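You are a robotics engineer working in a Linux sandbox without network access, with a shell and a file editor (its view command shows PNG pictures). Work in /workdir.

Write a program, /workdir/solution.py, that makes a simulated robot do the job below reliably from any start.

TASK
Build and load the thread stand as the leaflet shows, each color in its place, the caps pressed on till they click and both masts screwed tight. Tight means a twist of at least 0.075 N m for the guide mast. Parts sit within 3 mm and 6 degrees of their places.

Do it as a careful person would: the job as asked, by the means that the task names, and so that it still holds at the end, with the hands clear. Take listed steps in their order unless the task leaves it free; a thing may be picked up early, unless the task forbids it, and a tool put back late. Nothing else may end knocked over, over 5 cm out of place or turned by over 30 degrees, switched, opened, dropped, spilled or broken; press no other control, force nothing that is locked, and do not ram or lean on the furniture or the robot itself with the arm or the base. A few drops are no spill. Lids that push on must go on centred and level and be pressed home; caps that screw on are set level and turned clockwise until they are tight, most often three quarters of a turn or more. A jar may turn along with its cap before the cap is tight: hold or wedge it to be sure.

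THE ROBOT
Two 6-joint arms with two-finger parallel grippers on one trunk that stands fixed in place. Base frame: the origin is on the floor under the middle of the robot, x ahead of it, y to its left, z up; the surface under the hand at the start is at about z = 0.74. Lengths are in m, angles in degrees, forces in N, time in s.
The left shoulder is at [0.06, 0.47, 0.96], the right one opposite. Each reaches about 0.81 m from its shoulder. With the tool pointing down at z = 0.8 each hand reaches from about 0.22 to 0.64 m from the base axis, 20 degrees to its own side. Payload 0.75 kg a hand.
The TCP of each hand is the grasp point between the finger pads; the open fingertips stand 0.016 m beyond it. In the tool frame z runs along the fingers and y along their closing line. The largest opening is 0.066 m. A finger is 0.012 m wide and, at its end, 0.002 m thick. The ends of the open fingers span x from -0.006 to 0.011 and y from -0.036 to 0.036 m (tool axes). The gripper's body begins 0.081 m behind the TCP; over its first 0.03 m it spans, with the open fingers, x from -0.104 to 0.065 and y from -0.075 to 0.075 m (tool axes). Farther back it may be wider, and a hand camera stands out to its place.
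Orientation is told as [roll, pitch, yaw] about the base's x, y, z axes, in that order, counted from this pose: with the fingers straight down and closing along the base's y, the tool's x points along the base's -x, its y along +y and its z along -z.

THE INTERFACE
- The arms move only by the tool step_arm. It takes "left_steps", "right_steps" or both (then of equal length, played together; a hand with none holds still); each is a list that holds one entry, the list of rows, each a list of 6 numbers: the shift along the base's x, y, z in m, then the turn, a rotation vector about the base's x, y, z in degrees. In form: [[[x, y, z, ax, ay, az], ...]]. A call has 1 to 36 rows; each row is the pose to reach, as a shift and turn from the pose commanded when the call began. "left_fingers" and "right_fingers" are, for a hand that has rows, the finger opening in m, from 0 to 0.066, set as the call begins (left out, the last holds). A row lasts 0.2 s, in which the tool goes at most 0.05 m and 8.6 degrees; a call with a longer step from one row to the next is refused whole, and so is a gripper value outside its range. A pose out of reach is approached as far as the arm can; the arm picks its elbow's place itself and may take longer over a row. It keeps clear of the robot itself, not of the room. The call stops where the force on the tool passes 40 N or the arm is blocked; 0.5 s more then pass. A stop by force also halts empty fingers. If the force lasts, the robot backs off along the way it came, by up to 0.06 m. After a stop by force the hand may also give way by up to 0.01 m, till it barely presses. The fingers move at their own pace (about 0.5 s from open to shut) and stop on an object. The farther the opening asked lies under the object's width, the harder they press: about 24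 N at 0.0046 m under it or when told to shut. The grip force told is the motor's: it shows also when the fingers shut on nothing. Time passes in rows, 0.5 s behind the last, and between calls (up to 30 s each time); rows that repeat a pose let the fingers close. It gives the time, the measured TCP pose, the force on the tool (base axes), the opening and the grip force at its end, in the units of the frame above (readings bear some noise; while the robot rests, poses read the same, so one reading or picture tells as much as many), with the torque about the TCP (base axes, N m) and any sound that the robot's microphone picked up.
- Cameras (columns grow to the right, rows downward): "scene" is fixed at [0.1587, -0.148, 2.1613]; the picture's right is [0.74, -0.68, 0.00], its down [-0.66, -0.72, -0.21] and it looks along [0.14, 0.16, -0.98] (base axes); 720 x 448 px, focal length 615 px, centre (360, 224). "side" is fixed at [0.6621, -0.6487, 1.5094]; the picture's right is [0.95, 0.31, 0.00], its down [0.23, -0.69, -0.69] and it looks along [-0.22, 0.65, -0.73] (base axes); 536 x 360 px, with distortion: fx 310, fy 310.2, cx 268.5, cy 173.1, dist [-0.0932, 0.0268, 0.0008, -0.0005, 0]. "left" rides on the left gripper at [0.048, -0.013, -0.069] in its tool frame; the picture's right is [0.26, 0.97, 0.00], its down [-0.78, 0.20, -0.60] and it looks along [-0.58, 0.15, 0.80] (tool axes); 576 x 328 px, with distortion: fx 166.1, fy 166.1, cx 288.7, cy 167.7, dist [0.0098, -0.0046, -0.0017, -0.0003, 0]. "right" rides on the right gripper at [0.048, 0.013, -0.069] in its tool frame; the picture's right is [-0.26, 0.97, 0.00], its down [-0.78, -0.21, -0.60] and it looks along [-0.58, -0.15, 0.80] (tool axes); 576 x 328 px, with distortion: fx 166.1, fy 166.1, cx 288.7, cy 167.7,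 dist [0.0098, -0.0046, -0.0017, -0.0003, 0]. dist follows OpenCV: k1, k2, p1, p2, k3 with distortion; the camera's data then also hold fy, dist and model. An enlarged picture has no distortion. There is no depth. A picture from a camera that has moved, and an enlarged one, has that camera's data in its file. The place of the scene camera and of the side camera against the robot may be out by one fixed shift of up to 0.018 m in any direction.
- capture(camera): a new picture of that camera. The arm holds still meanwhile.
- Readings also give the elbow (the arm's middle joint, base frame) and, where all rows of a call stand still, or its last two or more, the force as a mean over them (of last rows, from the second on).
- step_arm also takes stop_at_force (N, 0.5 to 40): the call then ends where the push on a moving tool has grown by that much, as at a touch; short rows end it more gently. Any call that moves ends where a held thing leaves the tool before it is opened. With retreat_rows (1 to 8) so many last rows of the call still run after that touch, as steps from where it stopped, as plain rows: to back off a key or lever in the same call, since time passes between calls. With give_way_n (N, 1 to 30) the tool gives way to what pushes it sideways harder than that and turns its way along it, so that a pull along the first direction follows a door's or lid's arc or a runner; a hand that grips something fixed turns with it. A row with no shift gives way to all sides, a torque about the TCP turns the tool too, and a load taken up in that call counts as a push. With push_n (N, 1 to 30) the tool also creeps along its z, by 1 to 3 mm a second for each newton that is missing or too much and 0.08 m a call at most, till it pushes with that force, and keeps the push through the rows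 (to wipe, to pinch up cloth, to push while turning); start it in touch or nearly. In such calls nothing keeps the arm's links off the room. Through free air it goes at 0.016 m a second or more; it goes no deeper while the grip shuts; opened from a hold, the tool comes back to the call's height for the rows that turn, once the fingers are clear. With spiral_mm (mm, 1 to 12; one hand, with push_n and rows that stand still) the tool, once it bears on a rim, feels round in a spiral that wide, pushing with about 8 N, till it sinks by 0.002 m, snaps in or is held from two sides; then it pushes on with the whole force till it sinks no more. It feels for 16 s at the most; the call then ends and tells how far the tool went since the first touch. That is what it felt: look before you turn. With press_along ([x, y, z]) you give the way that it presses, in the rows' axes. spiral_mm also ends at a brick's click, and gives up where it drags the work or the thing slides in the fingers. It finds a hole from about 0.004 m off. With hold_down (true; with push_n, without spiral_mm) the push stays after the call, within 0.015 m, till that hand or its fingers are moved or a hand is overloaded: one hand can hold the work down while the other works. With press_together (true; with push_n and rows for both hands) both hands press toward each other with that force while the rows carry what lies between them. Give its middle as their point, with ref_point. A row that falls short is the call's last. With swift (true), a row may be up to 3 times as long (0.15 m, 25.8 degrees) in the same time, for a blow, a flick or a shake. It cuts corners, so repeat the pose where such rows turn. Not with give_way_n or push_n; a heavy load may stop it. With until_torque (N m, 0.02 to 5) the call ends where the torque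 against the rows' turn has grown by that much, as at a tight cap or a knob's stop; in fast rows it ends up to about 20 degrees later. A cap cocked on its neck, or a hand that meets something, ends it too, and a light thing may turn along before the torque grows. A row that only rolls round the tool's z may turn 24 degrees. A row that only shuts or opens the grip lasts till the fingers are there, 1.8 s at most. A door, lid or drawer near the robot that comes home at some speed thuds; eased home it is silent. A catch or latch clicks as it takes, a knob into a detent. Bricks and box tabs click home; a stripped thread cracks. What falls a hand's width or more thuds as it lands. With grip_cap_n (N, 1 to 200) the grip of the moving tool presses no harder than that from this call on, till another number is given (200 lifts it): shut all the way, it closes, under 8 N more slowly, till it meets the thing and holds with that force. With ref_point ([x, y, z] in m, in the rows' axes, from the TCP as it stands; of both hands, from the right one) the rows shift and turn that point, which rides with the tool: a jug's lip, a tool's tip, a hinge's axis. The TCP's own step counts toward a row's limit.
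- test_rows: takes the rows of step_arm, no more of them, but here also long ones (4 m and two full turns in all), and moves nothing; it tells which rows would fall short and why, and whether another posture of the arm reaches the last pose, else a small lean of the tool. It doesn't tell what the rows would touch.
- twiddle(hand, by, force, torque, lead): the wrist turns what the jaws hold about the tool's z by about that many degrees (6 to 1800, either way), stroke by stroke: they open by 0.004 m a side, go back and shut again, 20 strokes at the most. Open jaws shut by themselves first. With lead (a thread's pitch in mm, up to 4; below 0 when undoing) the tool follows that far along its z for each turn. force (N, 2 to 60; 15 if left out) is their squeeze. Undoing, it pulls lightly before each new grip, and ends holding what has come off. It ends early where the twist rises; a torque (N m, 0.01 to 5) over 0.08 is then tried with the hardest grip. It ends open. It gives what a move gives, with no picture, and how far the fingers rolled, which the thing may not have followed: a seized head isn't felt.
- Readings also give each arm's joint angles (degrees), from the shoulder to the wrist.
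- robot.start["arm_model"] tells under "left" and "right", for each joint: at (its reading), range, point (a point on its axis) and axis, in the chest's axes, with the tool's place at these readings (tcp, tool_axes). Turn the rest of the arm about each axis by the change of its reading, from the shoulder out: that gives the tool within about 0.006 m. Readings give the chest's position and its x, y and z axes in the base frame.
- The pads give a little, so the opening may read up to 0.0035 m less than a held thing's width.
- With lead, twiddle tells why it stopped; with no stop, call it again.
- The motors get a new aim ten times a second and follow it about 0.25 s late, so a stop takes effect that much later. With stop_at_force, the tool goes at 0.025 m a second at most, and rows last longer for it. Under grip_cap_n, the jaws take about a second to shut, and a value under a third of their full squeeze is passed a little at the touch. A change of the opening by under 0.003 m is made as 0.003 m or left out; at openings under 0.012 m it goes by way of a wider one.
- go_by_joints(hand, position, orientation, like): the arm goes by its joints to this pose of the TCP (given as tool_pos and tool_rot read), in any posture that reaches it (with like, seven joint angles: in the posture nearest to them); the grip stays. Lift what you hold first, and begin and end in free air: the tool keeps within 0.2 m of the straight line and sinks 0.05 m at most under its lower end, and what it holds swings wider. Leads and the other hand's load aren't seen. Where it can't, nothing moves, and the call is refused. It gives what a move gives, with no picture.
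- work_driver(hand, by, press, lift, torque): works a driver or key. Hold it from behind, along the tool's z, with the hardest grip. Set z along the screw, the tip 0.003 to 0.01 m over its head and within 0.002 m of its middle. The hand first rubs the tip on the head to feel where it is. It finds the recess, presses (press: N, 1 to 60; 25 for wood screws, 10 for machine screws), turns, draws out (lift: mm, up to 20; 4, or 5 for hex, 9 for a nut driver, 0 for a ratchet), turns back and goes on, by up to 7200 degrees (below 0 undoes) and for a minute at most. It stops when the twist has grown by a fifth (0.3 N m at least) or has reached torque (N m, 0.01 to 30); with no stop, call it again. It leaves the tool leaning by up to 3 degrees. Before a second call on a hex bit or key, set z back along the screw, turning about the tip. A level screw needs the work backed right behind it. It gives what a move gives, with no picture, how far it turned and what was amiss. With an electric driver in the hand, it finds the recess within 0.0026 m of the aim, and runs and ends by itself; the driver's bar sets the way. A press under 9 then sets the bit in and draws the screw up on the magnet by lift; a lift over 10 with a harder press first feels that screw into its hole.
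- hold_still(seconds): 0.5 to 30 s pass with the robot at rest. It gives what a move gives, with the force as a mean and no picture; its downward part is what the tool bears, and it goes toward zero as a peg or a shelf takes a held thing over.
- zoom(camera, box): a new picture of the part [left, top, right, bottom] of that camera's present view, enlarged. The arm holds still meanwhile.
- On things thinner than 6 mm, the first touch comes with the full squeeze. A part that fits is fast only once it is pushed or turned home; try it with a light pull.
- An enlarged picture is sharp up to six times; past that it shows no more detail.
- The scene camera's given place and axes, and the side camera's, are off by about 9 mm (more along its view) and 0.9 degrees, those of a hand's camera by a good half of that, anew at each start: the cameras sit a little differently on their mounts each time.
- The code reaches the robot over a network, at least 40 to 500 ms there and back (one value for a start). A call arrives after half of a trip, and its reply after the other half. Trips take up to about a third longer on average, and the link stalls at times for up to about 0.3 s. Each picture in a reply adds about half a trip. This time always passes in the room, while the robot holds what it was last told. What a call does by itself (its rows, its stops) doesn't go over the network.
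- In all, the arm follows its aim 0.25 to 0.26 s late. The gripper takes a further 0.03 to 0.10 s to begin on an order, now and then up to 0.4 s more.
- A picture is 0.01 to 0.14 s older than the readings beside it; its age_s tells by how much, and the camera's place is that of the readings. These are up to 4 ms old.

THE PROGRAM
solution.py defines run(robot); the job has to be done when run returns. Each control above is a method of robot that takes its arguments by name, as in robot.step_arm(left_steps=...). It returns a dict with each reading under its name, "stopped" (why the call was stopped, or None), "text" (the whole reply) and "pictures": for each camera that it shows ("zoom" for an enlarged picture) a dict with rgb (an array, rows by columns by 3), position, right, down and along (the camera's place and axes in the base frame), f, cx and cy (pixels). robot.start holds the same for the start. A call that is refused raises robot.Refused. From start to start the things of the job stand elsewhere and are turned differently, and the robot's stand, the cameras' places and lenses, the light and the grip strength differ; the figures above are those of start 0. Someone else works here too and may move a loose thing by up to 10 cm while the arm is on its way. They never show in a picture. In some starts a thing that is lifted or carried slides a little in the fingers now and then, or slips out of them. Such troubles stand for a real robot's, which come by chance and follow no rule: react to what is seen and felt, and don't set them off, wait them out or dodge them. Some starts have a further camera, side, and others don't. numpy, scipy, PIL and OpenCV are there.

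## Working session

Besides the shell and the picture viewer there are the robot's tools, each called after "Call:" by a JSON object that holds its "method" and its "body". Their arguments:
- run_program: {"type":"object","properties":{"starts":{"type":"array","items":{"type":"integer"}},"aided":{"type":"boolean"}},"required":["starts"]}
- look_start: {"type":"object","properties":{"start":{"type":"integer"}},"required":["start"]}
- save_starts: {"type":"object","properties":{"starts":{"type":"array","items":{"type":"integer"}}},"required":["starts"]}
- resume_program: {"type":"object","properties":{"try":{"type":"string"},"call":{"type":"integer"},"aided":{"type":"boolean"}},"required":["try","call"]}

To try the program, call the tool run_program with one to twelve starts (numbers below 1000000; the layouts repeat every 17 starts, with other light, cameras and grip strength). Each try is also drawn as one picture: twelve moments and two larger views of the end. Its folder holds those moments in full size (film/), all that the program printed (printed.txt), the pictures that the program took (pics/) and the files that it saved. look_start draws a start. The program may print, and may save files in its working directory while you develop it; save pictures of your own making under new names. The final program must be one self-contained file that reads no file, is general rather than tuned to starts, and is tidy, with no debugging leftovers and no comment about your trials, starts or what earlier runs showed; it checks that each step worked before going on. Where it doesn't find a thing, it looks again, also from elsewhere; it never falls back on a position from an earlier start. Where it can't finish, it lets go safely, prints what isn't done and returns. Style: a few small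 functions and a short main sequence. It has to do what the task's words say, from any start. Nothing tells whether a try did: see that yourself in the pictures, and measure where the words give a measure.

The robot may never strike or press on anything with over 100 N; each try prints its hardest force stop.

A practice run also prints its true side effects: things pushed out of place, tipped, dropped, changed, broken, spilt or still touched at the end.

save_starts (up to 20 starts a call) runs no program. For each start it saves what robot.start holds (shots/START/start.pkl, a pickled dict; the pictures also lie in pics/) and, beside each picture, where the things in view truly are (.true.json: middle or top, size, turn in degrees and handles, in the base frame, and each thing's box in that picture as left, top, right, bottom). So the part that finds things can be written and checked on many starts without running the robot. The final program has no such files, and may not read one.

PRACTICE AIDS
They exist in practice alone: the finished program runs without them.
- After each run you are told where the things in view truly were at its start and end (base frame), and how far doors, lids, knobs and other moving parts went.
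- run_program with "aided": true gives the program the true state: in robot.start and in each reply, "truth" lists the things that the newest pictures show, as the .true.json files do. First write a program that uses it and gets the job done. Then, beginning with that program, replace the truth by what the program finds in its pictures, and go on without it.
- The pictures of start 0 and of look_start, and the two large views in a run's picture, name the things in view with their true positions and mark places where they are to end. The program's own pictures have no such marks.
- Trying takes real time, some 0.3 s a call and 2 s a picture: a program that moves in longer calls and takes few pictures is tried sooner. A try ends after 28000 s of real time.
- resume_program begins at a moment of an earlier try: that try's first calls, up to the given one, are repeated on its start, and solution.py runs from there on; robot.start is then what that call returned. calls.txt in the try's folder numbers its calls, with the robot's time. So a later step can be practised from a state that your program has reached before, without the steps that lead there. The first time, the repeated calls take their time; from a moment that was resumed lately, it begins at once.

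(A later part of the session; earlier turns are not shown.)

View /tmp/m.jpg

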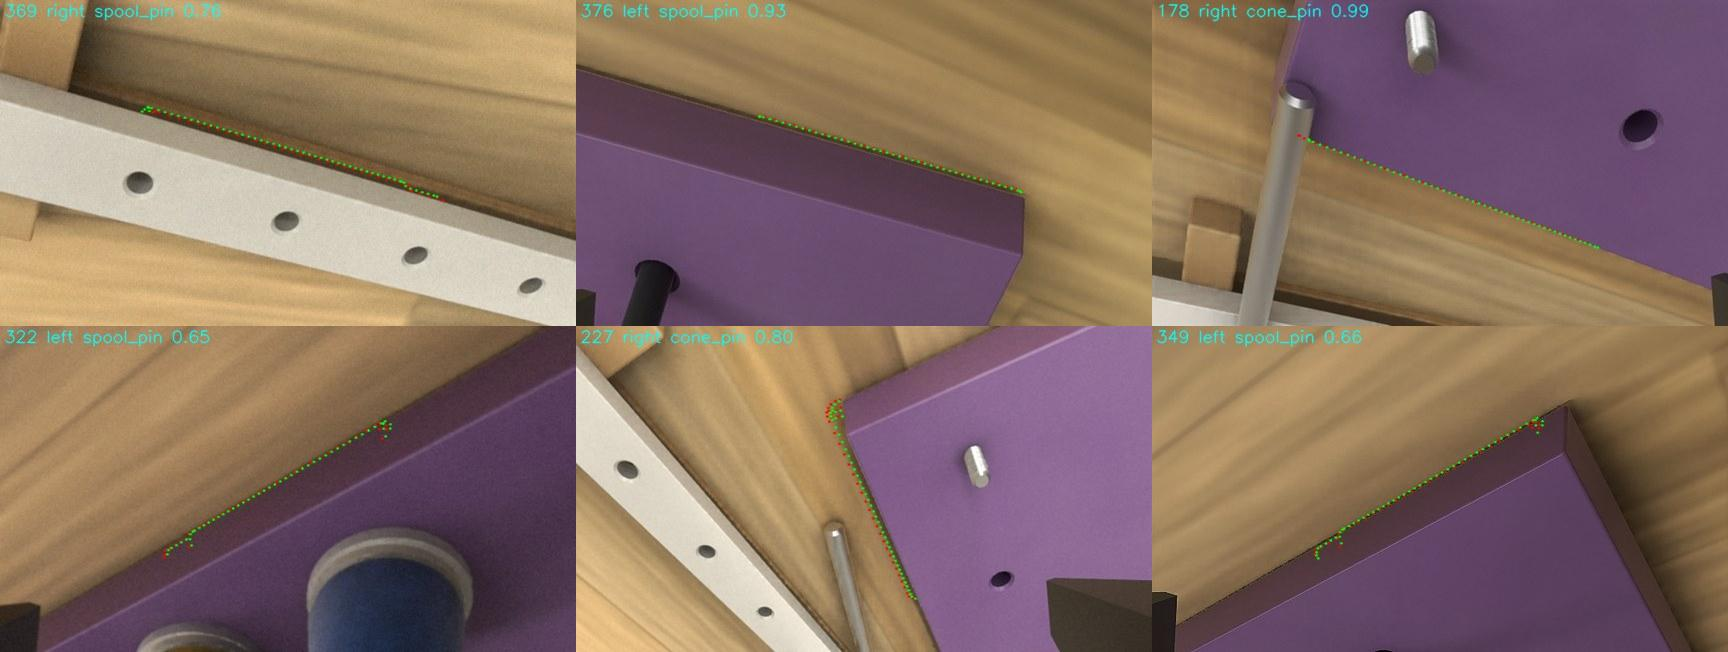

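```bash
cd /workdir; wc -l src/*; cat src/66_survey.py src/68_look.py
```

```text
  221 src/10_geometry.py
   51 src/20_parts.py
   70 src/30_kinematics.py
  163 src/40_vision.py
  211 src/50_world.py
  124 src/60_robot.py
  110 src/65_motion.py
  190 src/66_survey.py
  166 src/68_look.py
  172 src/70_plan.py
  138 src/75_handle.py
   75 src/77_fasten.py
  165 src/80_job.py
 1856 total

# ---------------------------------------------------------------- finding things from above

CELL, CELLS, CORNER = 2 * MM, (380, 720), np.array([0.2, -0.72])
# For each kind, in the order in which they are sought: how many lie on the table, how their colour stands out,
# and the least score that counts as finding one.
Sought = namedtuple('Sought', 'count cue least')
SOUGHT = {'base': Sought(1, 'large', 0.92), 'leaflet': Sought(1, 'large', 0.9), 'guide': Sought(1, 'pale', 1.05),
          'block': Sought(1, None, 0.8), 'cap': Sought(2, 'orange', 1.0), 'cone': Sought(3, 'odd', 0.92),
          'seat': Sought(3, 'pale', 0.95), 'reel': Sought(2, 'pale', 0.95), 'mast': Sought(2, 'pale', 0.88),
          'bobbin': Sought(1, 'pale', 1.0), 'cone pin': Sought(0, 'odd', 0.95), 'spool pin': Sought(0, 'odd', 0.95)}
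# A place that a search turns up: its score, the merit of the outline there, and what is needed to fit it once more.
Finding = namedtuple('Finding', 'score merit middle pose near view')


def mosaic(rig, camera):
    """A camera's whole view at three times its resolution."""
    lens = rig.lens[camera]
    whole = {key: 3 * lens[key] for key in ('f', 'cx', 'cy')}
    height, width = lens['rgb'].shape[:2]
    rgb = np.zeros((3 * height, 3 * width, 3), np.uint8)
    for i, j in np.ndindex(3, 3):
        corners = [max(i * width // 3 - 2, 0), max(j * height // 3 - 2, 0),
                   min((i + 1) * width // 3 + 2, width), min((j + 1) * height // 3 + 2, height)]
        tile = rig.robot.zoom(camera=camera, box=corners)['pictures']['zoom']
        k = whole['f'] / tile['f']
        M = np.array([[k, 0, whole['cx'] - 0.5 - k * (tile['cx'] - 0.5)], [0, k, whole['cy'] - 0.5 - k * (tile['cy'] - 0.5)]])
        cv2.warpAffine(tile['rgb'], M, rgb.shape[1::-1], rgb, borderMode=cv2.BORDER_TRANSPARENT)
    return view_of(camera, {**whole, 'rgb': rgb})


def resting(kind, known=None):
    """The poses in which a thing may rest on the table, with its middle over the origin.

    One that was known in a pose before may have fallen since, or else has about kept its way.
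    """
    shape, floor = SHAPES[kind], TABLE + (kind == 'guide') * REST_TOP * MM / (1 if known is None else 2)
    span, step = {'leaflet': 40, 'guide': 90}.get(kind, 180) * DEG, 4 * MM / shape.radius
    yaws = np.arange(-span, span, step)
    if kind in ROUND:
        lying = min((about(1, a * DEG) for a in np.arange(90, 135, 0.5)),
                    key=lambda R: R[2] @ shape.middle - (shape.points @ R[2]).min())
        ways = [np.eye(3)] * ('pin' not in kind and (kind != 'mast' or known is not None))
        ways += [about(2, yaw) @ lying for yaw in yaws if kind == 'mast' or known is not None]
    elif known is None or kind == 'guide':
        ways = [about(2, yaw) for yaw in yaws]
    else:
        ways = [about(2, yaw_of(known) + yaw) for yaw in yaws if abs(yaw) < 50 * DEG]
    return [frame([*-(R @ shape.middle)[:2], floor - (shape.points @ R[2]).min()], R) for R in ways]


class Scan:
    """Slides the shapes of things over the table, as one view shows it."""

    def __init__(self, view, world):
        self.world = world
        self.view = View(view.camera, cv2.pyrDown(view.rgb), view.f / 2, view.centre / 2)
        hue = np.uint8(np.clip(self.view.hue() * 200 + 128, 1, 255))
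        middle = self.sample(hue, TABLE)[75:250, 110:610]
        wood = np.median(middle[middle.all(2)] if middle.any() else np.vstack(hue), 0)
        around = np.dstack([cv2.medianBlur(h, 61) for h in cv2.split(hue)])
        change = hue - np.float32(around)
        colours = {'large': norm(hue - wood, axis=2), 'odd': norm(change, axis=2), 'orange': change[..., 0]}
        self.cues = {name: np.uint8(np.clip(2 * strength, 0, 64)) for name, strength in colours.items()}
        self.cues['pale'] = cv2.subtract(self.cues['odd'], self.cues['orange'])
        self.cues.update(wood=64 - self.cues['large'], ground=64 - self.cues['odd'])
        tensor, axes = edge_tensor(self.view.lab, 1), self.back()[:2, :2]
        for way, a in enumerate(np.arange(12) * np.pi / 12):
            self.cues[way] = np.uint8(np.minimum(across(tensor, np.float32(unit(axes @ [-np.sin(a), np.cos(a)]))), 8) * 8)
        self.free = np.ones(hue.shape[:2], np.uint8)

    def back(self):
        return inv(self.world.camera(self.view.camera))

    def sample(self, image, height):
        """The image as it falls on the grid at this height."""
        K = np.c_[np.eye(3, 2) * self.view.f, np.r_[self.view.centre, 1]]
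        H = K @ self.back()[:3] @ np.c_[[0, CELL, 0, 0], [CELL, 0, 0, 0], np.r_[CORNER, height, 1]]
        before = np.add.outer(np.arange(CELLS[0]) * H[2, 1], np.arange(CELLS[1]) * H[2, 0]) + H[2, 2] > 0
        return (cv2.warpPerspective(image, H, CELLS[::-1], flags=cv2.INTER_NEAREST | cv2.WARP_INVERSE_MAP).T * before.T).T

    def cover(self, shape, pose):
        """Leaves out what a known thing accounts for."""
        for points in shape.surfaces:
            seen = put(self.back() @ pose, points)
            if (seen[:, 2] > 0.01).any():
                hull = cv2.convexHull(self.view.pixels(seen[seen[:, 2] > 0.01]).astype(np.int32))
                cv2.fillConvexPoly(self.free, hull, 0)
                cv2.polylines(self.free, [hull], True, 0, 2)

    def is_free(self, shape, pose):
        uv = self.view.pixels(put(self.back() @ pose, shape.points))
        u, v = uv[self.view.shows(uv)].astype(int).T
        return len(u) > 0 and self.free[v, u].mean() > 0.6

    def table(self):
        """Points of the table's top, well within its edges."""
        wood = cv2.morphologyEx(np.uint8(self.sample(self.cues['wood'], TABLE) > 26), cv2.MORPH_OPEN, np.ones((9, 9)))
        _, labels, stats, _ = cv2.connectedComponentsWithStats(wood)
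        hull = cv2.convexHull(cv2.findNonZero(np.uint8(labels == 1 + stats[1:, 4].argmax())))
        inner = cv2.erode(cv2.fillConvexPoly(0 * wood, hull, 1), np.ones((41, 41)), borderValue=0)
        return np.insert(CORNER + np.argwhere(inner[::20, ::20]) * 20 * CELL, 2, TABLE, 1)

    def candidates(self, kind, rests, count):
        """Merit and pose of the best few places for a thing that lies in one of the poses rests."""
        @lru_cache(80)
        def layer(cue, height):
            return np.uint16(self.sample(self.cues[cue] * (cue in ('wood', 'ground') or self.free), height))

        (nx, ny), best, which = CELLS, np.zeros(CELLS, np.uint16), np.zeros(CELLS, int)
        for i, rest in enumerate(rests):
            merit, tests = np.zeros_like(best), probes(kind, rest)
            for (x, y, z), cue in tests:
                dx, dy = round(x / CELL), round(y / CELL)
                merit[max(-dx, 0):nx - max(dx, 0), max(-dy, 0):ny - max(dy, 0)] += \
                    layer(cue, round(z / 0.008) * 0.008)[max(dx, 0):nx + min(dx, 0), max(dy, 0):ny + min(dy, 0)]
            np.putmask(which, merit > best, i)
            np.maximum(best, merit, best)
        peaks = np.argwhere((best == cv2.dilate(best, np.ones((13, 13)))) & (best > 0))
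        peaks = peaks[np.argsort(best[tuple(peaks.T)])[::-1][:count]]
        return [(best[i, j] / len(tests) / 64, frame([*CORNER + np.array([i, j]) * CELL, 0]) @ rests[which[i, j]])
                for i, j in peaks]


def probes(kind, rest):
    """Points of a thing in this pose, each with what shows there from above: an edge's way, the thing or the ground."""
    shape, cue = SHAPES[kind], SOUGHT[kind].cue
    some = lambda rows, count: np.random.default_rng(0).choice(rows[rows[:, 2] < TABLE + 0.1], count)
    points, tangents = shape.edges(put(inv(rest), 9 * UP), 3 * MM)
    points, tangents = put(rest, points), tangents @ rest[:3, :3].T
    ways = np.round(np.arctan2(tangents[:, 1], tangents[:, 0]) / np.pi * 12) % 12
    tests = [(p[:3], p[3]) for p in some(np.c_[points, ways], 70)]
    if cue:
        tests += [(p, cue) for p in some(put(rest, shape.points * ([0.6, 0.6, 1] if kind in ROUND else 1)), 40)]
    if kind in ('mast', 'leaflet', 'cone pin', 'spool pin'):
        beside = np.vstack([points + 5 * MM * np.cross(tangents, side * UP) for side in (1, -1)])
        beside = beside[shape.distance(put(inv(rest), beside)) > 4 * MM]
        tests += [(p, 'wood' if cue == 'large' else 'ground') for p in some(beside, 30)]
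    return tests


def on_top(world, camera, shape, pose):
    """The pose, lifted along the line of sight if that meets the base before the table."""
    base, middle = world.all('base')[0], put(pose, shape.middle)
    way = world.camera(camera)[:3, 3] - middle
    way *= BASE_TOP * MM / way[2]
    over = not world.is_lost(base) and (abs(put(inv(world.pose(base)), middle + way)[:2]) < base.shape.half[:2]).all()
    return frame(way * over) @ pose


def findings(world, scan, view, kind, rests, count):
    """The best few places for a thing of this kind, each in the pose that fits best there, the surest first."""
    shape, found = SHAPES[kind], []
    for standing in (True, False):
        for merit, pose in scan.candidates(kind, [rest for rest in rests if is_standing(rest) == standing], count):
            pose = on_top(world, view.camera, shape, pose)
            near = covariance(spread(3, 20 if kind == 'base' else 3, 1, 1.5), inv(pose) @ frame(put(pose, shape.middle)))
            part = view.around(put(scan.back() @ pose, shape.points))
            best = fit(part, shape, scan.back() @ pose, near, world.hiders(view.camera))
            middle = put(pose @ twist(best.x), shape.middle)
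            pose = frame((middle - put(pose, shape.middle)) * [1, 1, 0]) @ pose
            found.append(Finding(merit + best.share / 2, best.merit, middle[:2], pose, near, part))
    rivals = lambda f: [g for g in found if norm(f.middle - g.middle) < 15 * MM and is_standing(g.pose) != is_standing(f.pose)]
    found = [f for f in found if all(g.merit < f.merit for g in rivals(f))]
    trace('scan', kind, '|' + ','.join('%.0f%s' % (100 * f.score, '' if is_standing(f.pose) or kind == 'mast' else 'L') for f in found))  # DEV
    return sorted(found, key=lambda f: -f.score)


def sweep(world, view):
    """Seeks the lost things in the view, the plainest first."""
    scan, first = Scan(view, world), world.table is None
    for hand in SIDE:
        scan.cover(world.hand_shape(hand), world.tool(hand))
    for thing in world.things:
        if not world.is_lost(thing) and thing.kind != 'base':
            scan.cover(thing.shape, world.pose(thing))
    for margin in (0.24, 0.12, 0):
        for kind in dict.fromkeys(t.kind for t in world.lost()):
            seekers = [t for t in world.lost() if t.kind == kind]
            for f in findings(world, scan, view, kind, resting(kind, None if first else seekers[0].pose), 2 * len(seekers) + 3):
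                if seekers and f.score > SOUGHT[kind].least + margin and scan.is_free(SHAPES[kind], f.pose):
                    thing = min(seekers, key=lambda t: norm(t.pose[:2, 3] - f.middle))
                    seekers.remove(thing)
                    level = kind not in ('mast', 'guide') if first else kind in ('base', 'block', 'leaflet')
                    world.reset(thing, f.pose)
                    world.loosen(thing, world.doubt(thing, spread(100, 0.2, 0.1, 20) if level else spread(100, 5, 2, 20)))
                    world.see(f.view, thing, 0, near=f.near)
                    scan.cover(thing.shape, world.pose(thing))
    if first:
        world.table = put(scan.back(), scan.table())


# ---------------------------------------------------------------- looking

HUES = {'cone': {'red': (0.8, 0.6), 'yellow': (0, 1), 'blue': (0.2, -1)}, 'reel': {'green': (-0.6, 0.8), 'pink': (0.9, 0.4)}}


def points_of(world, *things):
    return np.vstack([put(world.pose(t), t.shape.points) for t in things])


def swung(world, thing, angle, shift=0.0):
    """The doubt whether a held thing has swung or shifted between the pads."""
    tool = world.tool(thing.carrier)
    return world.doubt(thing, np.array([shift, 0, shift, 0, angle, 0]), put(tool, PAD), tool)


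def slips(world, thing):
    """How a thing may have moved unseen: a little in a hand or in its place, or else along the table."""
    if thing.carrier in SIDE:
        return world.doubt(thing, spread(0.1, 1.5, 0)) + swung(world, thing, 1 * DEG, 0.7 * MM)
    if thing.carrier:
        return world.doubt(thing, spread(0.5, 2, 1.5))
    upright = thing.kind in ROUND and is_standing(thing.pose)
    return world.doubt(thing, spread(4, 0.2, 0.1, 0.01 if upright else 1.5), put(world.pose(thing), thing.shape.middle))


def slides(world, thing, pushed):
    """The moves that a held thing may have made: down between the fingers, and round their closing line.

    Only one that was pushed may have gone up; only such a one, or a mast by its weight, may have swung.
    """
    pose, pad = world.pose(thing), world.tool(thing.carrier) @ frame(PAD)
    down = (pad[:3, 1] * pad[2, 1] - UP) * MM
    swing = 60 if thing.kind == 'mast' else 15 * pushed
    return [inv(pose) @ pad @ frame(R=about(1, angle * DEG)) @ inv(pad) @ frame(down * drop) @ pose
            for drop in np.arange(-12 * pushed, 29, 2) for angle in np.arange(-swing, swing + 1, 3)]


def turn_round(world, view, thing):
    """Settles which way round a thing lies that looks much the same both ways."""
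    middle = frame(put(world.pose(thing), thing.shape.middle))
    move = inv(world.pose(thing)) @ middle @ frame(R=about(2, np.pi)) @ inv(middle) @ world.pose(thing)
    world.rethink(view, thing, [move], 4 * slips(world, thing), 1.1)


def find(world, view, thing, still=False, pushed=False):
    """Whether the thing shows where it should, or where it may have slipped to; None if too much of it is hidden."""
    least = 0.35 if thing.kind in SHINY or thing.carrier in SIDE else 0.52
    if thing.carrier in SIDE and view.camera in SIDE:
        world.rethink(view, thing, slides(world, thing, pushed), slips(world, thing), 1.25)
    if any(world.see(view, thing, least, size ** 2 * slips(world, thing)) for size in ([0] if still else [1] if thing.carrier else [1, 2.5])):
        return True
    return None if world.is_hidden(view, thing) else False


def look(rig, camera, things, points=None, margin=12 * MM, still=None, pushed=False):
    """Takes a picture of the things, or of these points, and tells for each thing whether it was found."""
    view = rig.picture(camera, points_of(rig.world, *things) if points is None else points, margin)
    return [find(rig.world, view, thing, thing is still, pushed) for thing in things]


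def overlook(rig, hand, point, swing=0.0):
    """Brings the hand's camera to where it has the point before it, if it can from the side swing."""
    world = rig.world
    for share, tilt, height in product((1, 0.5, 0), (25, 35, 10, 45, 55, -5), (0.14, 0.2, 0.26)):
        R = leaning(bearing(hand, point) + share * swing, tilt * DEG)
        T = frame(point + R[:, 2] * height / R[2, 2], R)
        q = world.joints(hand, T)
        if joint_room(q) > 4 * DEG and clearance(arm_points(world, hand, q, hand_shape(OPEN).points), obstacles(world)) > 0.03:
            return reach(rig, hand, T, 0, OPEN)
    raise Failed(f'the {hand} camera finds no place to look from')


def free_hand(world, point):
    """The empty hand that is nearest to the point."""
    return min(SIDE.keys() - {t.carrier for t in world.things}, key=lambda hand: norm(SHOULDER[hand] - point))


def visit(rig, thing):
    """Looks at a thing from nearby, from other sides if need be; gives the view in which it was found, if any."""
    world = rig.world
    point = put(world.pose(thing), thing.shape.middle) - thing.shape.half.min() * UP
    hand = free_hand(world, point)
    for swing in (0, 50, -50):
        overlook(rig, hand, point, swing * DEG)
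        view = rig.picture(hand, points_of(world, thing), 25 * MM)
        if not thing.carrier and all(t.carrier is not thing for t in world.things):
            turn_round(world, view, thing)
        if find(world, view, thing):
            return view


def survey(rig):
    """Sees from above which things have left their places, and seeks them and all other lost things."""
    world = rig.world
    for hand in SIDE:
        park(rig, hand)
    view = mosaic(rig, 'scene')
    for thing in world.things:
        if not thing.carrier and thing.kind not in ('rests', 'leaflet') and not world.is_lost(thing):
            if find(world, view.around(put(inv(world.camera('scene')), points_of(world, thing))), thing) is False:
                world.lose(thing)
    sweep(world, view)


def search(rig, thing):
    """Seeks a lost thing with the hands' cameras: where it last was, then all over the table."""
    world = rig.world
    for spot in [thing.pose[:2, 3], *product((0.4, 0.6), (-0.35, -0.1, 0.1, 0.35))]:
        point = np.r_[spot, TABLE + 0.06]
        if world.is_lost(thing):
            with suppress(Failed):
                overlook(rig, free_hand(world, point), point)
                sweep(world, mosaic(rig, free_hand(world, point)))
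    if world.is_lost(thing):
        raise Failed(f'the {thing} was not found')


def locate(rig, thing):
    """Gives a view of the thing from nearby. If it doesn't show where it should, it is sought from above, then closely."""
    for attempt in range(4):
        search(rig, thing)
        view = visit(rig, thing)
        if view:
            return view
        rig.world.lose(thing)
        if attempt == 0:
            survey(rig)
    raise Failed(f'the {thing} was not found')


def calibrate(rig, hand):
    """Learns the errors of an arm and its camera from views of its fingers and of the base."""
    world, tips_seen, views = rig.world, False, 0
    base = world.all('base')[0]
    for swing in (0, 50, -45, 20, -20, 60):
        overlook(rig, hand, put(world.pose(base), base.shape.middle) + [0, 0.05 * SIDE[hand], 0], SIDE[hand] * swing * DEG)
        tips = finger_edges(world.width[hand])
        tips_seen = tips_seen or world.observe(rig.picture(hand, put(world.tool(hand), tips.points), 12 * MM), tips, hand, (), 0.6)
        if look(rig, hand, [base], margin=40 * MM)[0]:
            views += 1
        else:
            locate(rig, base)
        if tips_seen and views >= 3:
            return
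    raise Failed(f'the {hand} camera does not find its fingers or the base')


def hue_of(rig, thing):
    """The colour of the thread on the side of a cone or reel."""
    world, view = rig.world, locate(rig, thing)
    C = inv(world.camera(view.camera)) @ world.pose(thing)
    side = thing.shape.points[abs(thing.shape.points[:, 2] - 25 * MM) < 15 * MM]
    uv = view.pixels(put(C, side[~thing.shape.hides(inv(C)[:3, 3], side, -1 * MM)]))
    return np.median(view.hue()[tuple(uv[view.shows(uv)].astype(int).T[::-1])], 0)


def tell_colours(rig, kind):
    """Gives the cones or reels the names of their colours."""
    things = rig.world.all(kind)
    hues = [unit(hue_of(rig, thing)) for thing in things]
    trace('hue', kind, np.array(hues).ravel())  # DEV
    names = max(permutations(HUES[kind]), key=lambda order: sum(map(np.dot, hues, map(HUES[kind].get, order))))
    for thing, name in zip(things, names):
        thing.colour = name
```

```bash
cd /workdir; cat src/50_world.py src/80_job.py
```

```text
# ---------------------------------------------------------------- the estimate of arms, cameras and things

def spread(flat, height, tilt, yaw=0.01):
    """Standard deviations of a pose, from mm and degrees."""
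    return np.r_[np.array([flat, flat, height]) * MM, np.array([tilt, tilt, yaw]) * DEG]


def covariance(deviations, axes):
    """That of a pose whose deviations are told in the frame axes."""
    R = axes[:3, :3]
    A = np.block([[R, np.cross(axes[:3, 3], R.T).T], [0 * R, R]]) * deviations
    return A @ A.T


class Thing:
    """Its pose is kept in the frame of its carrier: a hand's name, another thing, or None for the room."""

    def __init__(self, kind, pose, at, carrier):
        self.kind, self.shape, self.pose, self.at, self.carrier = kind, SHAPES[kind], pose, at, carrier
        self.colour, self.done = None, False
        self.home, self.fitting = None, 0   # the pose and carrier that it was taken from, and its hold's cost at the goal
        self.failures = []                  # tool poses at which something went wrong with it

    def __str__(self):
        return f'{self.colour} {self.kind}' if self.colour else self.kind


class World:
    """An extended Kalman filter."""

    def __init__(self, scene_pose):
        self.x, self.P = np.zeros(0), np.zeros((0, 0))
        self.arm = {hand: self.extend(ARM_SPREAD) for hand in SIDE}
        self.scene, self.scene_pose = self.extend(spread(12, 16, 0.9, 0.9)), scene_pose
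        self.q, self.width, self.mount, self.things, self.table = {}, {}, {}, [], None

    def extend(self, deviations):
        at = np.arange(len(deviations)) + len(self.x)
        self.x, self.P = np.pad(self.x, (0, len(at))), np.pad(self.P, (0, len(at)))
        self.P[at, at] = deviations ** 2
        return at

    def add(self, kind, pose=np.eye(4), carrier=None):
        self.things.append(Thing(kind, pose, self.extend(np.zeros(6)), carrier))
        return self.things[-1]

    def all(self, kind):
        return [t for t in self.things if t.kind == kind]

    def table_points(self):
        return put(self.camera('scene'), self.table)

    def tool(self, hand, x=None):
        return forward(hand, self.q[hand], (self.x if x is None else x)[self.arm[hand]])

    def camera(self, name, x=None):
        x = self.x if x is None else x
        if name == 'scene':
            return self.scene_pose @ twist(x[self.scene])
        return self.tool(name, x) @ self.mount[name] @ twist(x[self.arm[name]][SEAT])

    def own(self, thing, x=None):
        return thing.pose @ twist((self.x if x is None else x)[thing.at])

    def pose(self, item, x=None):
        if isinstance(item, Thing):
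            return self.pose(item.carrier, x) @ self.own(item, x)
        return self.tool(item, x) if item else np.eye(4)

    def columns(self, *items):
        """The entries of the state that these things and cameras depend on."""
        return set().union(*[{*i.at, *self.columns(i.carrier)} if isinstance(i, Thing) else self.arm.get(i, self.scene)
                             for i in items if i])

    def joints(self, hand, T, near=np.zeros(6)):
        return backward(hand, T, self.x[self.arm[hand]], near)

    def moved(self, hand, q):
        """Takes new joint readings; the passing joint errors fade as the arm moves."""
        keep = np.exp(-abs(q - self.q.get(hand, q)).max() / (25 * DEG))
        at = self.arm[hand][DRIFT]
        self.x[at] *= keep
        self.P[at] *= keep
        self.P[:, at] *= keep
        self.P[at, at] += (1 - keep ** 2) * DRIFT_SPREAD ** 2
        self.q[hand] = q

    def doubt(self, thing, deviations, point=None, axes=np.eye(4)):
        """A covariance of the thing's pose, told along the axes and about a point: its origin, if none is given."""
        pose = self.pose(thing)
        return covariance(deviations, inv(pose) @ frame(pose[:3, 3] if point is None else point, axes[:3, :3]))

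    def loosen(self, thing, doubt):
        self.P[np.ix_(thing.at, thing.at)] += doubt

    def reset(self, thing, pose, carrier=None):
        """Forgets where the thing was and takes this pose for certain."""
        thing.pose, thing.carrier = pose, carrier
        self.x[thing.at] = self.P[thing.at] = self.P[:, thing.at] = 0

    def lose(self, thing):
        """Sinks a thing whose place isn't known under the floor, where it is in nobody's way."""
        self.reset(thing, raised(self.pose(thing), -9))

    def is_lost(self, thing):
        return self.pose(thing)[2, 3] < 0

    def lost(self):
        return [t for t in self.things if not t.carrier and self.is_lost(t)]

    def hand_over(self, thing, carrier, move=np.eye(4)):
        """Gives the thing to a carrier, where it is or after a move in its own frame."""
        pose_of = lambda x: inv(self.pose(carrier, x)) @ self.pose(thing, x) @ move
        pose, F = pose_of(self.x), np.eye(len(self.x))
        F[thing.at] = jacobian(lambda x: untwist(inv(pose) @ pose_of(x)), self.x, self.columns(thing, carrier))[1]
        self.P = F @ self.P @ F.T
        thing.pose, thing.carrier, self.x[thing.at] = pose, carrier, 0

    def update(self, measure, columns, H, h):
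        """Takes a measurement of measure(x) in information form: matrix H and vector h."""
        x = self.x
        for _ in range(2):
            value, G = jacobian(measure, x, columns)
            K = self.P @ G.T @ np.linalg.inv(np.eye(len(H)) + H @ G @ self.P @ G.T)
            x = self.x + K @ (h - H @ (value + G @ (self.x - x)))
        P = self.P - K @ H @ G @ self.P
        self.x, self.P = x, (P + P.T) / 2

    def insist(self, measure, items, deviations):
        """Takes the knowledge that measure(x) is about zero."""
        self.update(measure, self.columns(*items), np.diag(np.asarray(deviations) ** -2.0), np.zeros(len(deviations)))

    def hand_shape(self, hand):
        return hand_shape(round(self.width[hand], 3))

    def hiders(self, camera, *sought):
        """All that may stand between the camera and what is sought."""
        back = inv(self.camera(camera))
        found = [(t.shape, back @ self.pose(t), 0.5 * MM) for t in self.things if t not in sought]
        for hand in SIDE:
            shape = finger_shape(round(self.width[hand] + 4 * MM, 3)) if hand == camera else self.hand_shape(hand)
            found.append((shape, back @ self.tool(hand), 1.5 * MM))
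        return found

    def expect(self, camera, item, shape, move=np.eye(4)):
        """The item's pose in the camera's frame, its deviation as the state changes, and the covariance of that.

        Last comes the covariance that no fit gets under.
        """
        C = inv(self.camera(camera)) @ self.pose(item) @ move
        deviation = lambda x: untwist(inv(self.camera(camera, x) @ C) @ self.pose(item, x) @ move)
        G = jacobian(deviation, self.x, self.columns(camera, item))[1]
        ray = put(inv(C), [0, 0, 0]) - shape.middle
        floor = np.diag(spread(0.08, 0.08, 0.1, 0.1) ** 2)
        floor[:3, :3] += np.outer(ray, ray) * 0.003 ** 2
        return C, deviation, G @ self.P @ G.T + floor, floor

    def observe(self, view, shape, item, hiders, least, doubt=0, near=None):
        """Fits the shape of a thing or hand in the view and takes the fit in, if at least this share of it fits.

        The search covers the covariance near, or else the estimate's own and a doubt whether the thing has moved.
        """
        C, deviation, S, floor = self.expect(view.camera, item, shape)
        search = S + doubt if near is None else near + floor
        x, H, share, _ = fit(view, shape, C, search, hiders)
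        pull, soften = np.linalg.solve(search, x), np.linalg.inv(np.eye(6) + H @ floor)
        H, h = soften @ H, soften @ (H @ x + pull)
        moved = evidence(S + doubt, H, h) - evidence(S, H, h)
        trace('see', view, shape, C, x, hiders, share, np.sqrt(x @ pull), item, moved)  # DEV
        if share < least or x @ pull > 36:
            return False
        if moved > 4:
            self.loosen(item, doubt)
        self.update(deviation, self.columns(view.camera, item), H, h)
        return True

    def see(self, view, thing, least, doubt=0, near=None):
        return self.observe(view, thing.shape, thing, self.hiders(view.camera, thing), least, doubt, near)

    def rethink(self, view, thing, moves, doubt, margin):
        """Moves the thing by one of the moves, in its own frame, if it then fits better by this margin."""
        hiders, C = self.hiders(view.camera, thing), inv(self.camera(view.camera)) @ self.pose(thing)
        moves = [np.eye(4)] + sorted(moves, key=lambda move: -glance(view, thing.shape, C @ move, hiders))[:5]
        fits = [fit(view, thing.shape, C @ move, self.expect(view.camera, thing, thing.shape, move)[2] + doubt, hiders) for move in moves]
        best = max(range(len(fits)), key=lambda i: fits[i].merit)
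        trace('rethink', thing, moves[best], fits[0], fits[best])  # DEV
        if fits[best].share > 0.4 and fits[best].merit > margin * fits[0].merit:
            self.hand_over(thing, thing.carrier, moves[best])
            self.loosen(thing, doubt)

    def is_hidden(self, view, thing):
        C = inv(self.camera(view.camera)) @ self.pose(thing)
        shown, whole = [len(view.outline(thing.shape, C, hiders)[0]) for hiders in (self.hiders(view.camera, thing), ())]
        return shown < max(25, whole / 2)


def evidence(S, H, h):
    """The log of how well the covariance S accounts for a measurement in information form."""
    return (h @ np.linalg.solve(np.linalg.inv(S) + H, h) - np.linalg.slogdet(np.eye(6) + H @ S)[1]) / 2


@lru_cache(None)
def finger_shape(width):
    return Shape(*fingers(width))


@lru_cache(None)
def hand_shape(width):
    return Shape(*PALM, *fingers(width))



# ---------------------------------------------------------------- the job

def fell_into_place(rig, thing, site):
    """Whether a dropped thing went into its site, or back to where it came from; if not, it is lost."""
    world, last = rig.world, rig.world.pose(thing)
    for pose, carrier in ((inv(world.pose(site.host)) @ site.pose(world), site.host), thing.home):
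        if carrier and norm((world.pose(carrier) @ pose - last)[:2, 3]) < 0.08:
            world.reset(thing, pose, carrier)
            world.loosen(thing, world.doubt(thing, spread(0.5, 3, 1.5)))
            if visit(rig, thing):
                return True
    world.reset(thing, last)
    world.lose(thing)
    return False


def recover(rig, thing, site):
    """Opens the empty hands and finds out where things are."""
    world, opening = rig.world, GRIPS[thing.kind][2] * MM
    if thing.carrier in SIDE and rig.fingers(thing.carrier, 0) < 3 * MM and fell_into_place(rig, thing, site):
        return
    for hand in SIDE:
        if thing.carrier != hand and world.width[hand] < opening - 3 * MM:
            rig.fingers(hand, opening)
    survey(rig)
    locate(rig, thing.carrier if thing.carrier in world.all('block') else world.all('base')[0])
    if thing.carrier not in SIDE:
        locate(rig, thing)


def advance(rig, thing, site, fasten):
    """Takes the thing up, or puts it in its site or at a stop on the way there. Tells whether it is done."""
    world = rig.world
    if site.host and sits(world, thing, site) and not fasten:
        return True
    engaged = fasten and thing.carrier is site.host and norm(offset(world, thing, site)[:2]) < 3 * MM
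    hold, goal = Planner(world, thing).next_leg(site, engaged)
    trace('== leg', thing, hold.hand, 'cost %.1f' % hold.cost, 'goal' if goal is site else 'stop', 'held' if thing.carrier in SIDE else '', 't%.0f' % rig.reading['clock'])  # DEV
    if thing.carrier in SIDE:
        lower(rig, thing, hold, goal)
    else:
        take(rig, thing, hold)
        if not engaged:
            rise(rig, hold.hand, 35 * MM)
            look(rig, hold.hand, [thing])
            return False
    if fasten and goal is site:
        fasten(rig, hold.hand, thing, site)
    let_go(rig, hold.hand, thing, goal)
    return goal is site


def bring(rig, thing, site, fasten=None):
    """Gets the thing into its site, and tries again in another way after a mishap."""
    rig.sounds, mishaps, lately = '', 0, False
    for _ in range(20):
        try:
            if lately:
                recover(rig, thing, site)
            lately = False
            if advance(rig, thing, site, fasten):
                return
        except Failed as trouble:
            thing.failures += [rig.world.tool(hand) for hand in SIDE]
            mishaps, lately = mishaps + 1, True
            if mishaps > 6:
                raise
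            print(f'Trying again, as {trouble}.')
    raise Failed(f'the {thing} does not get to its place')


def clear_way(rig, guide, site):
    """Lays the guide down elsewhere if the masts would bar the way to it."""
    world, every = rig.world, grips('guide', False)
    masts = [(Shape(Lathe([(15, 0), (15, 180)])), Site(site.host, xy, 0, BASE_TOP).pose(world)) for xy in MAST_STUDS]
    now, later = Planner(world, guide), Planner(world, guide, masts)
    if not later.easiest(every, world.pose(guide)):
        starts, ends = now.easiest(every, world.pose(guide), count=16), later.fitting(every, site, 8)
        legs = list(later.detours(starts, ends, later.stops(site, False), np.inf))
        if legs:
            bring(rig, guide, min(legs, key=lambda leg: leg[0])[2])


def prepare(rig):
    """Finds all things, learns the arms' errors and tells the colours."""
    world = rig.world
    for kind, sought in SOUGHT.items():
        for _ in range(sought.count):
            world.add(kind, frame([0.5, 0, -9]))
    survey(rig)
    search(rig, world.all('base')[0])
    for hand in ('right', 'left'):
        calibrate(rig, hand)
    for thing in world.things:
        if thing.kind in ('base', 'block', 'mast') or (world.is_lost(thing) and thing.kind != 'leaflet'):
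            locate(rig, thing)
    world.add('rests', world.pose(world.all('guide')[0]))
    for kind, holes in BLOCK_HOLES.items():
        for xy in holes:
            pin = world.add(kind, frame(np.r_[xy, 6] * MM), world.all('block')[0])
            world.loosen(pin, world.doubt(pin, spread(1, 0.5, 2)))
    for kind in HUES:
        tell_colours(rig, kind)


def fill(rig, kind, sites, colours=None, fasten=None):
    """Brings a thing of the kind to each site, beginning with the site that is farthest from where they lie."""
    world, placed = rig.world, {}
    middle = np.mean([world.pose(t)[:2, 3] for t in world.all(kind)], 0)
    for i in np.argsort([-norm(site.pose(world)[:2, 3] - middle) for site in sites]):
        choice = [t for t in world.all(kind) if not t.done and (not colours or t.colour == colours[i])]
        placed[i] = min(choice, key=lambda t: norm(offset(world, t, sites[i])))
        bring(rig, placed[i], sites[i], fasten)
        placed[i].done = True
    return [placed[i] for i in range(len(sites))]


def build(rig):
    base = rig.world.all('base')[0]
    pins = fill(rig, 'cone pin', [Site(base, xy, BASE_TOP, PIN_FOOT) for xy in CONE_HOLES])
    fill(rig, 'seat', [Site(pin, (0, 0), 90, 13) for pin in pins])
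    fill(rig, 'cone', [Site(pin, (0, 0), 90, 17) for pin in pins], ('red', 'yellow', 'blue'))
    pins = fill(rig, 'spool pin', [Site(base, xy, BASE_TOP, PIN_FOOT) for xy in SPOOL_HOLES])
    fill(rig, 'reel', [Site(pin, (0, 0), 76, 13) for pin in pins], ('green', 'pink'))
    fill(rig, 'cap', [Site(pin, (0, 0), 76, 65, 3) for pin in pins], fasten=click_on)
    fill(rig, 'bobbin', [Site(base, BOBBIN_STUD, 39.5, BASE_TOP, 8)])
    checkpoint(rig, 'masts')  # DEV
    top = Site(base, (35, 0), 195, 181)
    clear_way(rig, rig.world.all('guide')[0], top)
    fill(rig, 'mast', [Site(base, xy, 35, BASE_TOP, 5) for xy in MAST_STUDS], fasten=screw)
    checkpoint(rig, 'guide')  # DEV
    fill(rig, 'guide', [top])


def set_down(rig, thing):
    """Puts a held thing down at the nearest free stop."""
    planner, here = Planner(rig.world, thing), Site(None, rig.world.pose(thing)[:2, 3] / MM, 0, 0)
    for stop in chain(planner.stops(here, False), planner.stops(here, True)):
        for hold in planner.putting(planner.starts(), stop):
            lower(rig, thing, hold, stop)
            return let_go(rig, hold.hand, thing, stop)


def withdraw(rig):
    """Empties the hands and draws them back."""
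    for thing in rig.world.things:
        if thing.carrier in SIDE:
            with suppress(Failed):
                set_down(rig, thing)
    for hand in SIDE:
        with suppress(Failed):
            park(rig, hand)


def run(robot):
    rig = Rig(robot)
    try:
        prepare(rig)
        build(rig)
    except Failed as trouble:
        undone = [str(t) for t in rig.world.things if t.kind in GRIPS and not t.done]
        print(f'Giving up, as {trouble}. Not in place: {", ".join(undone)}.')
    withdraw(rig)
```

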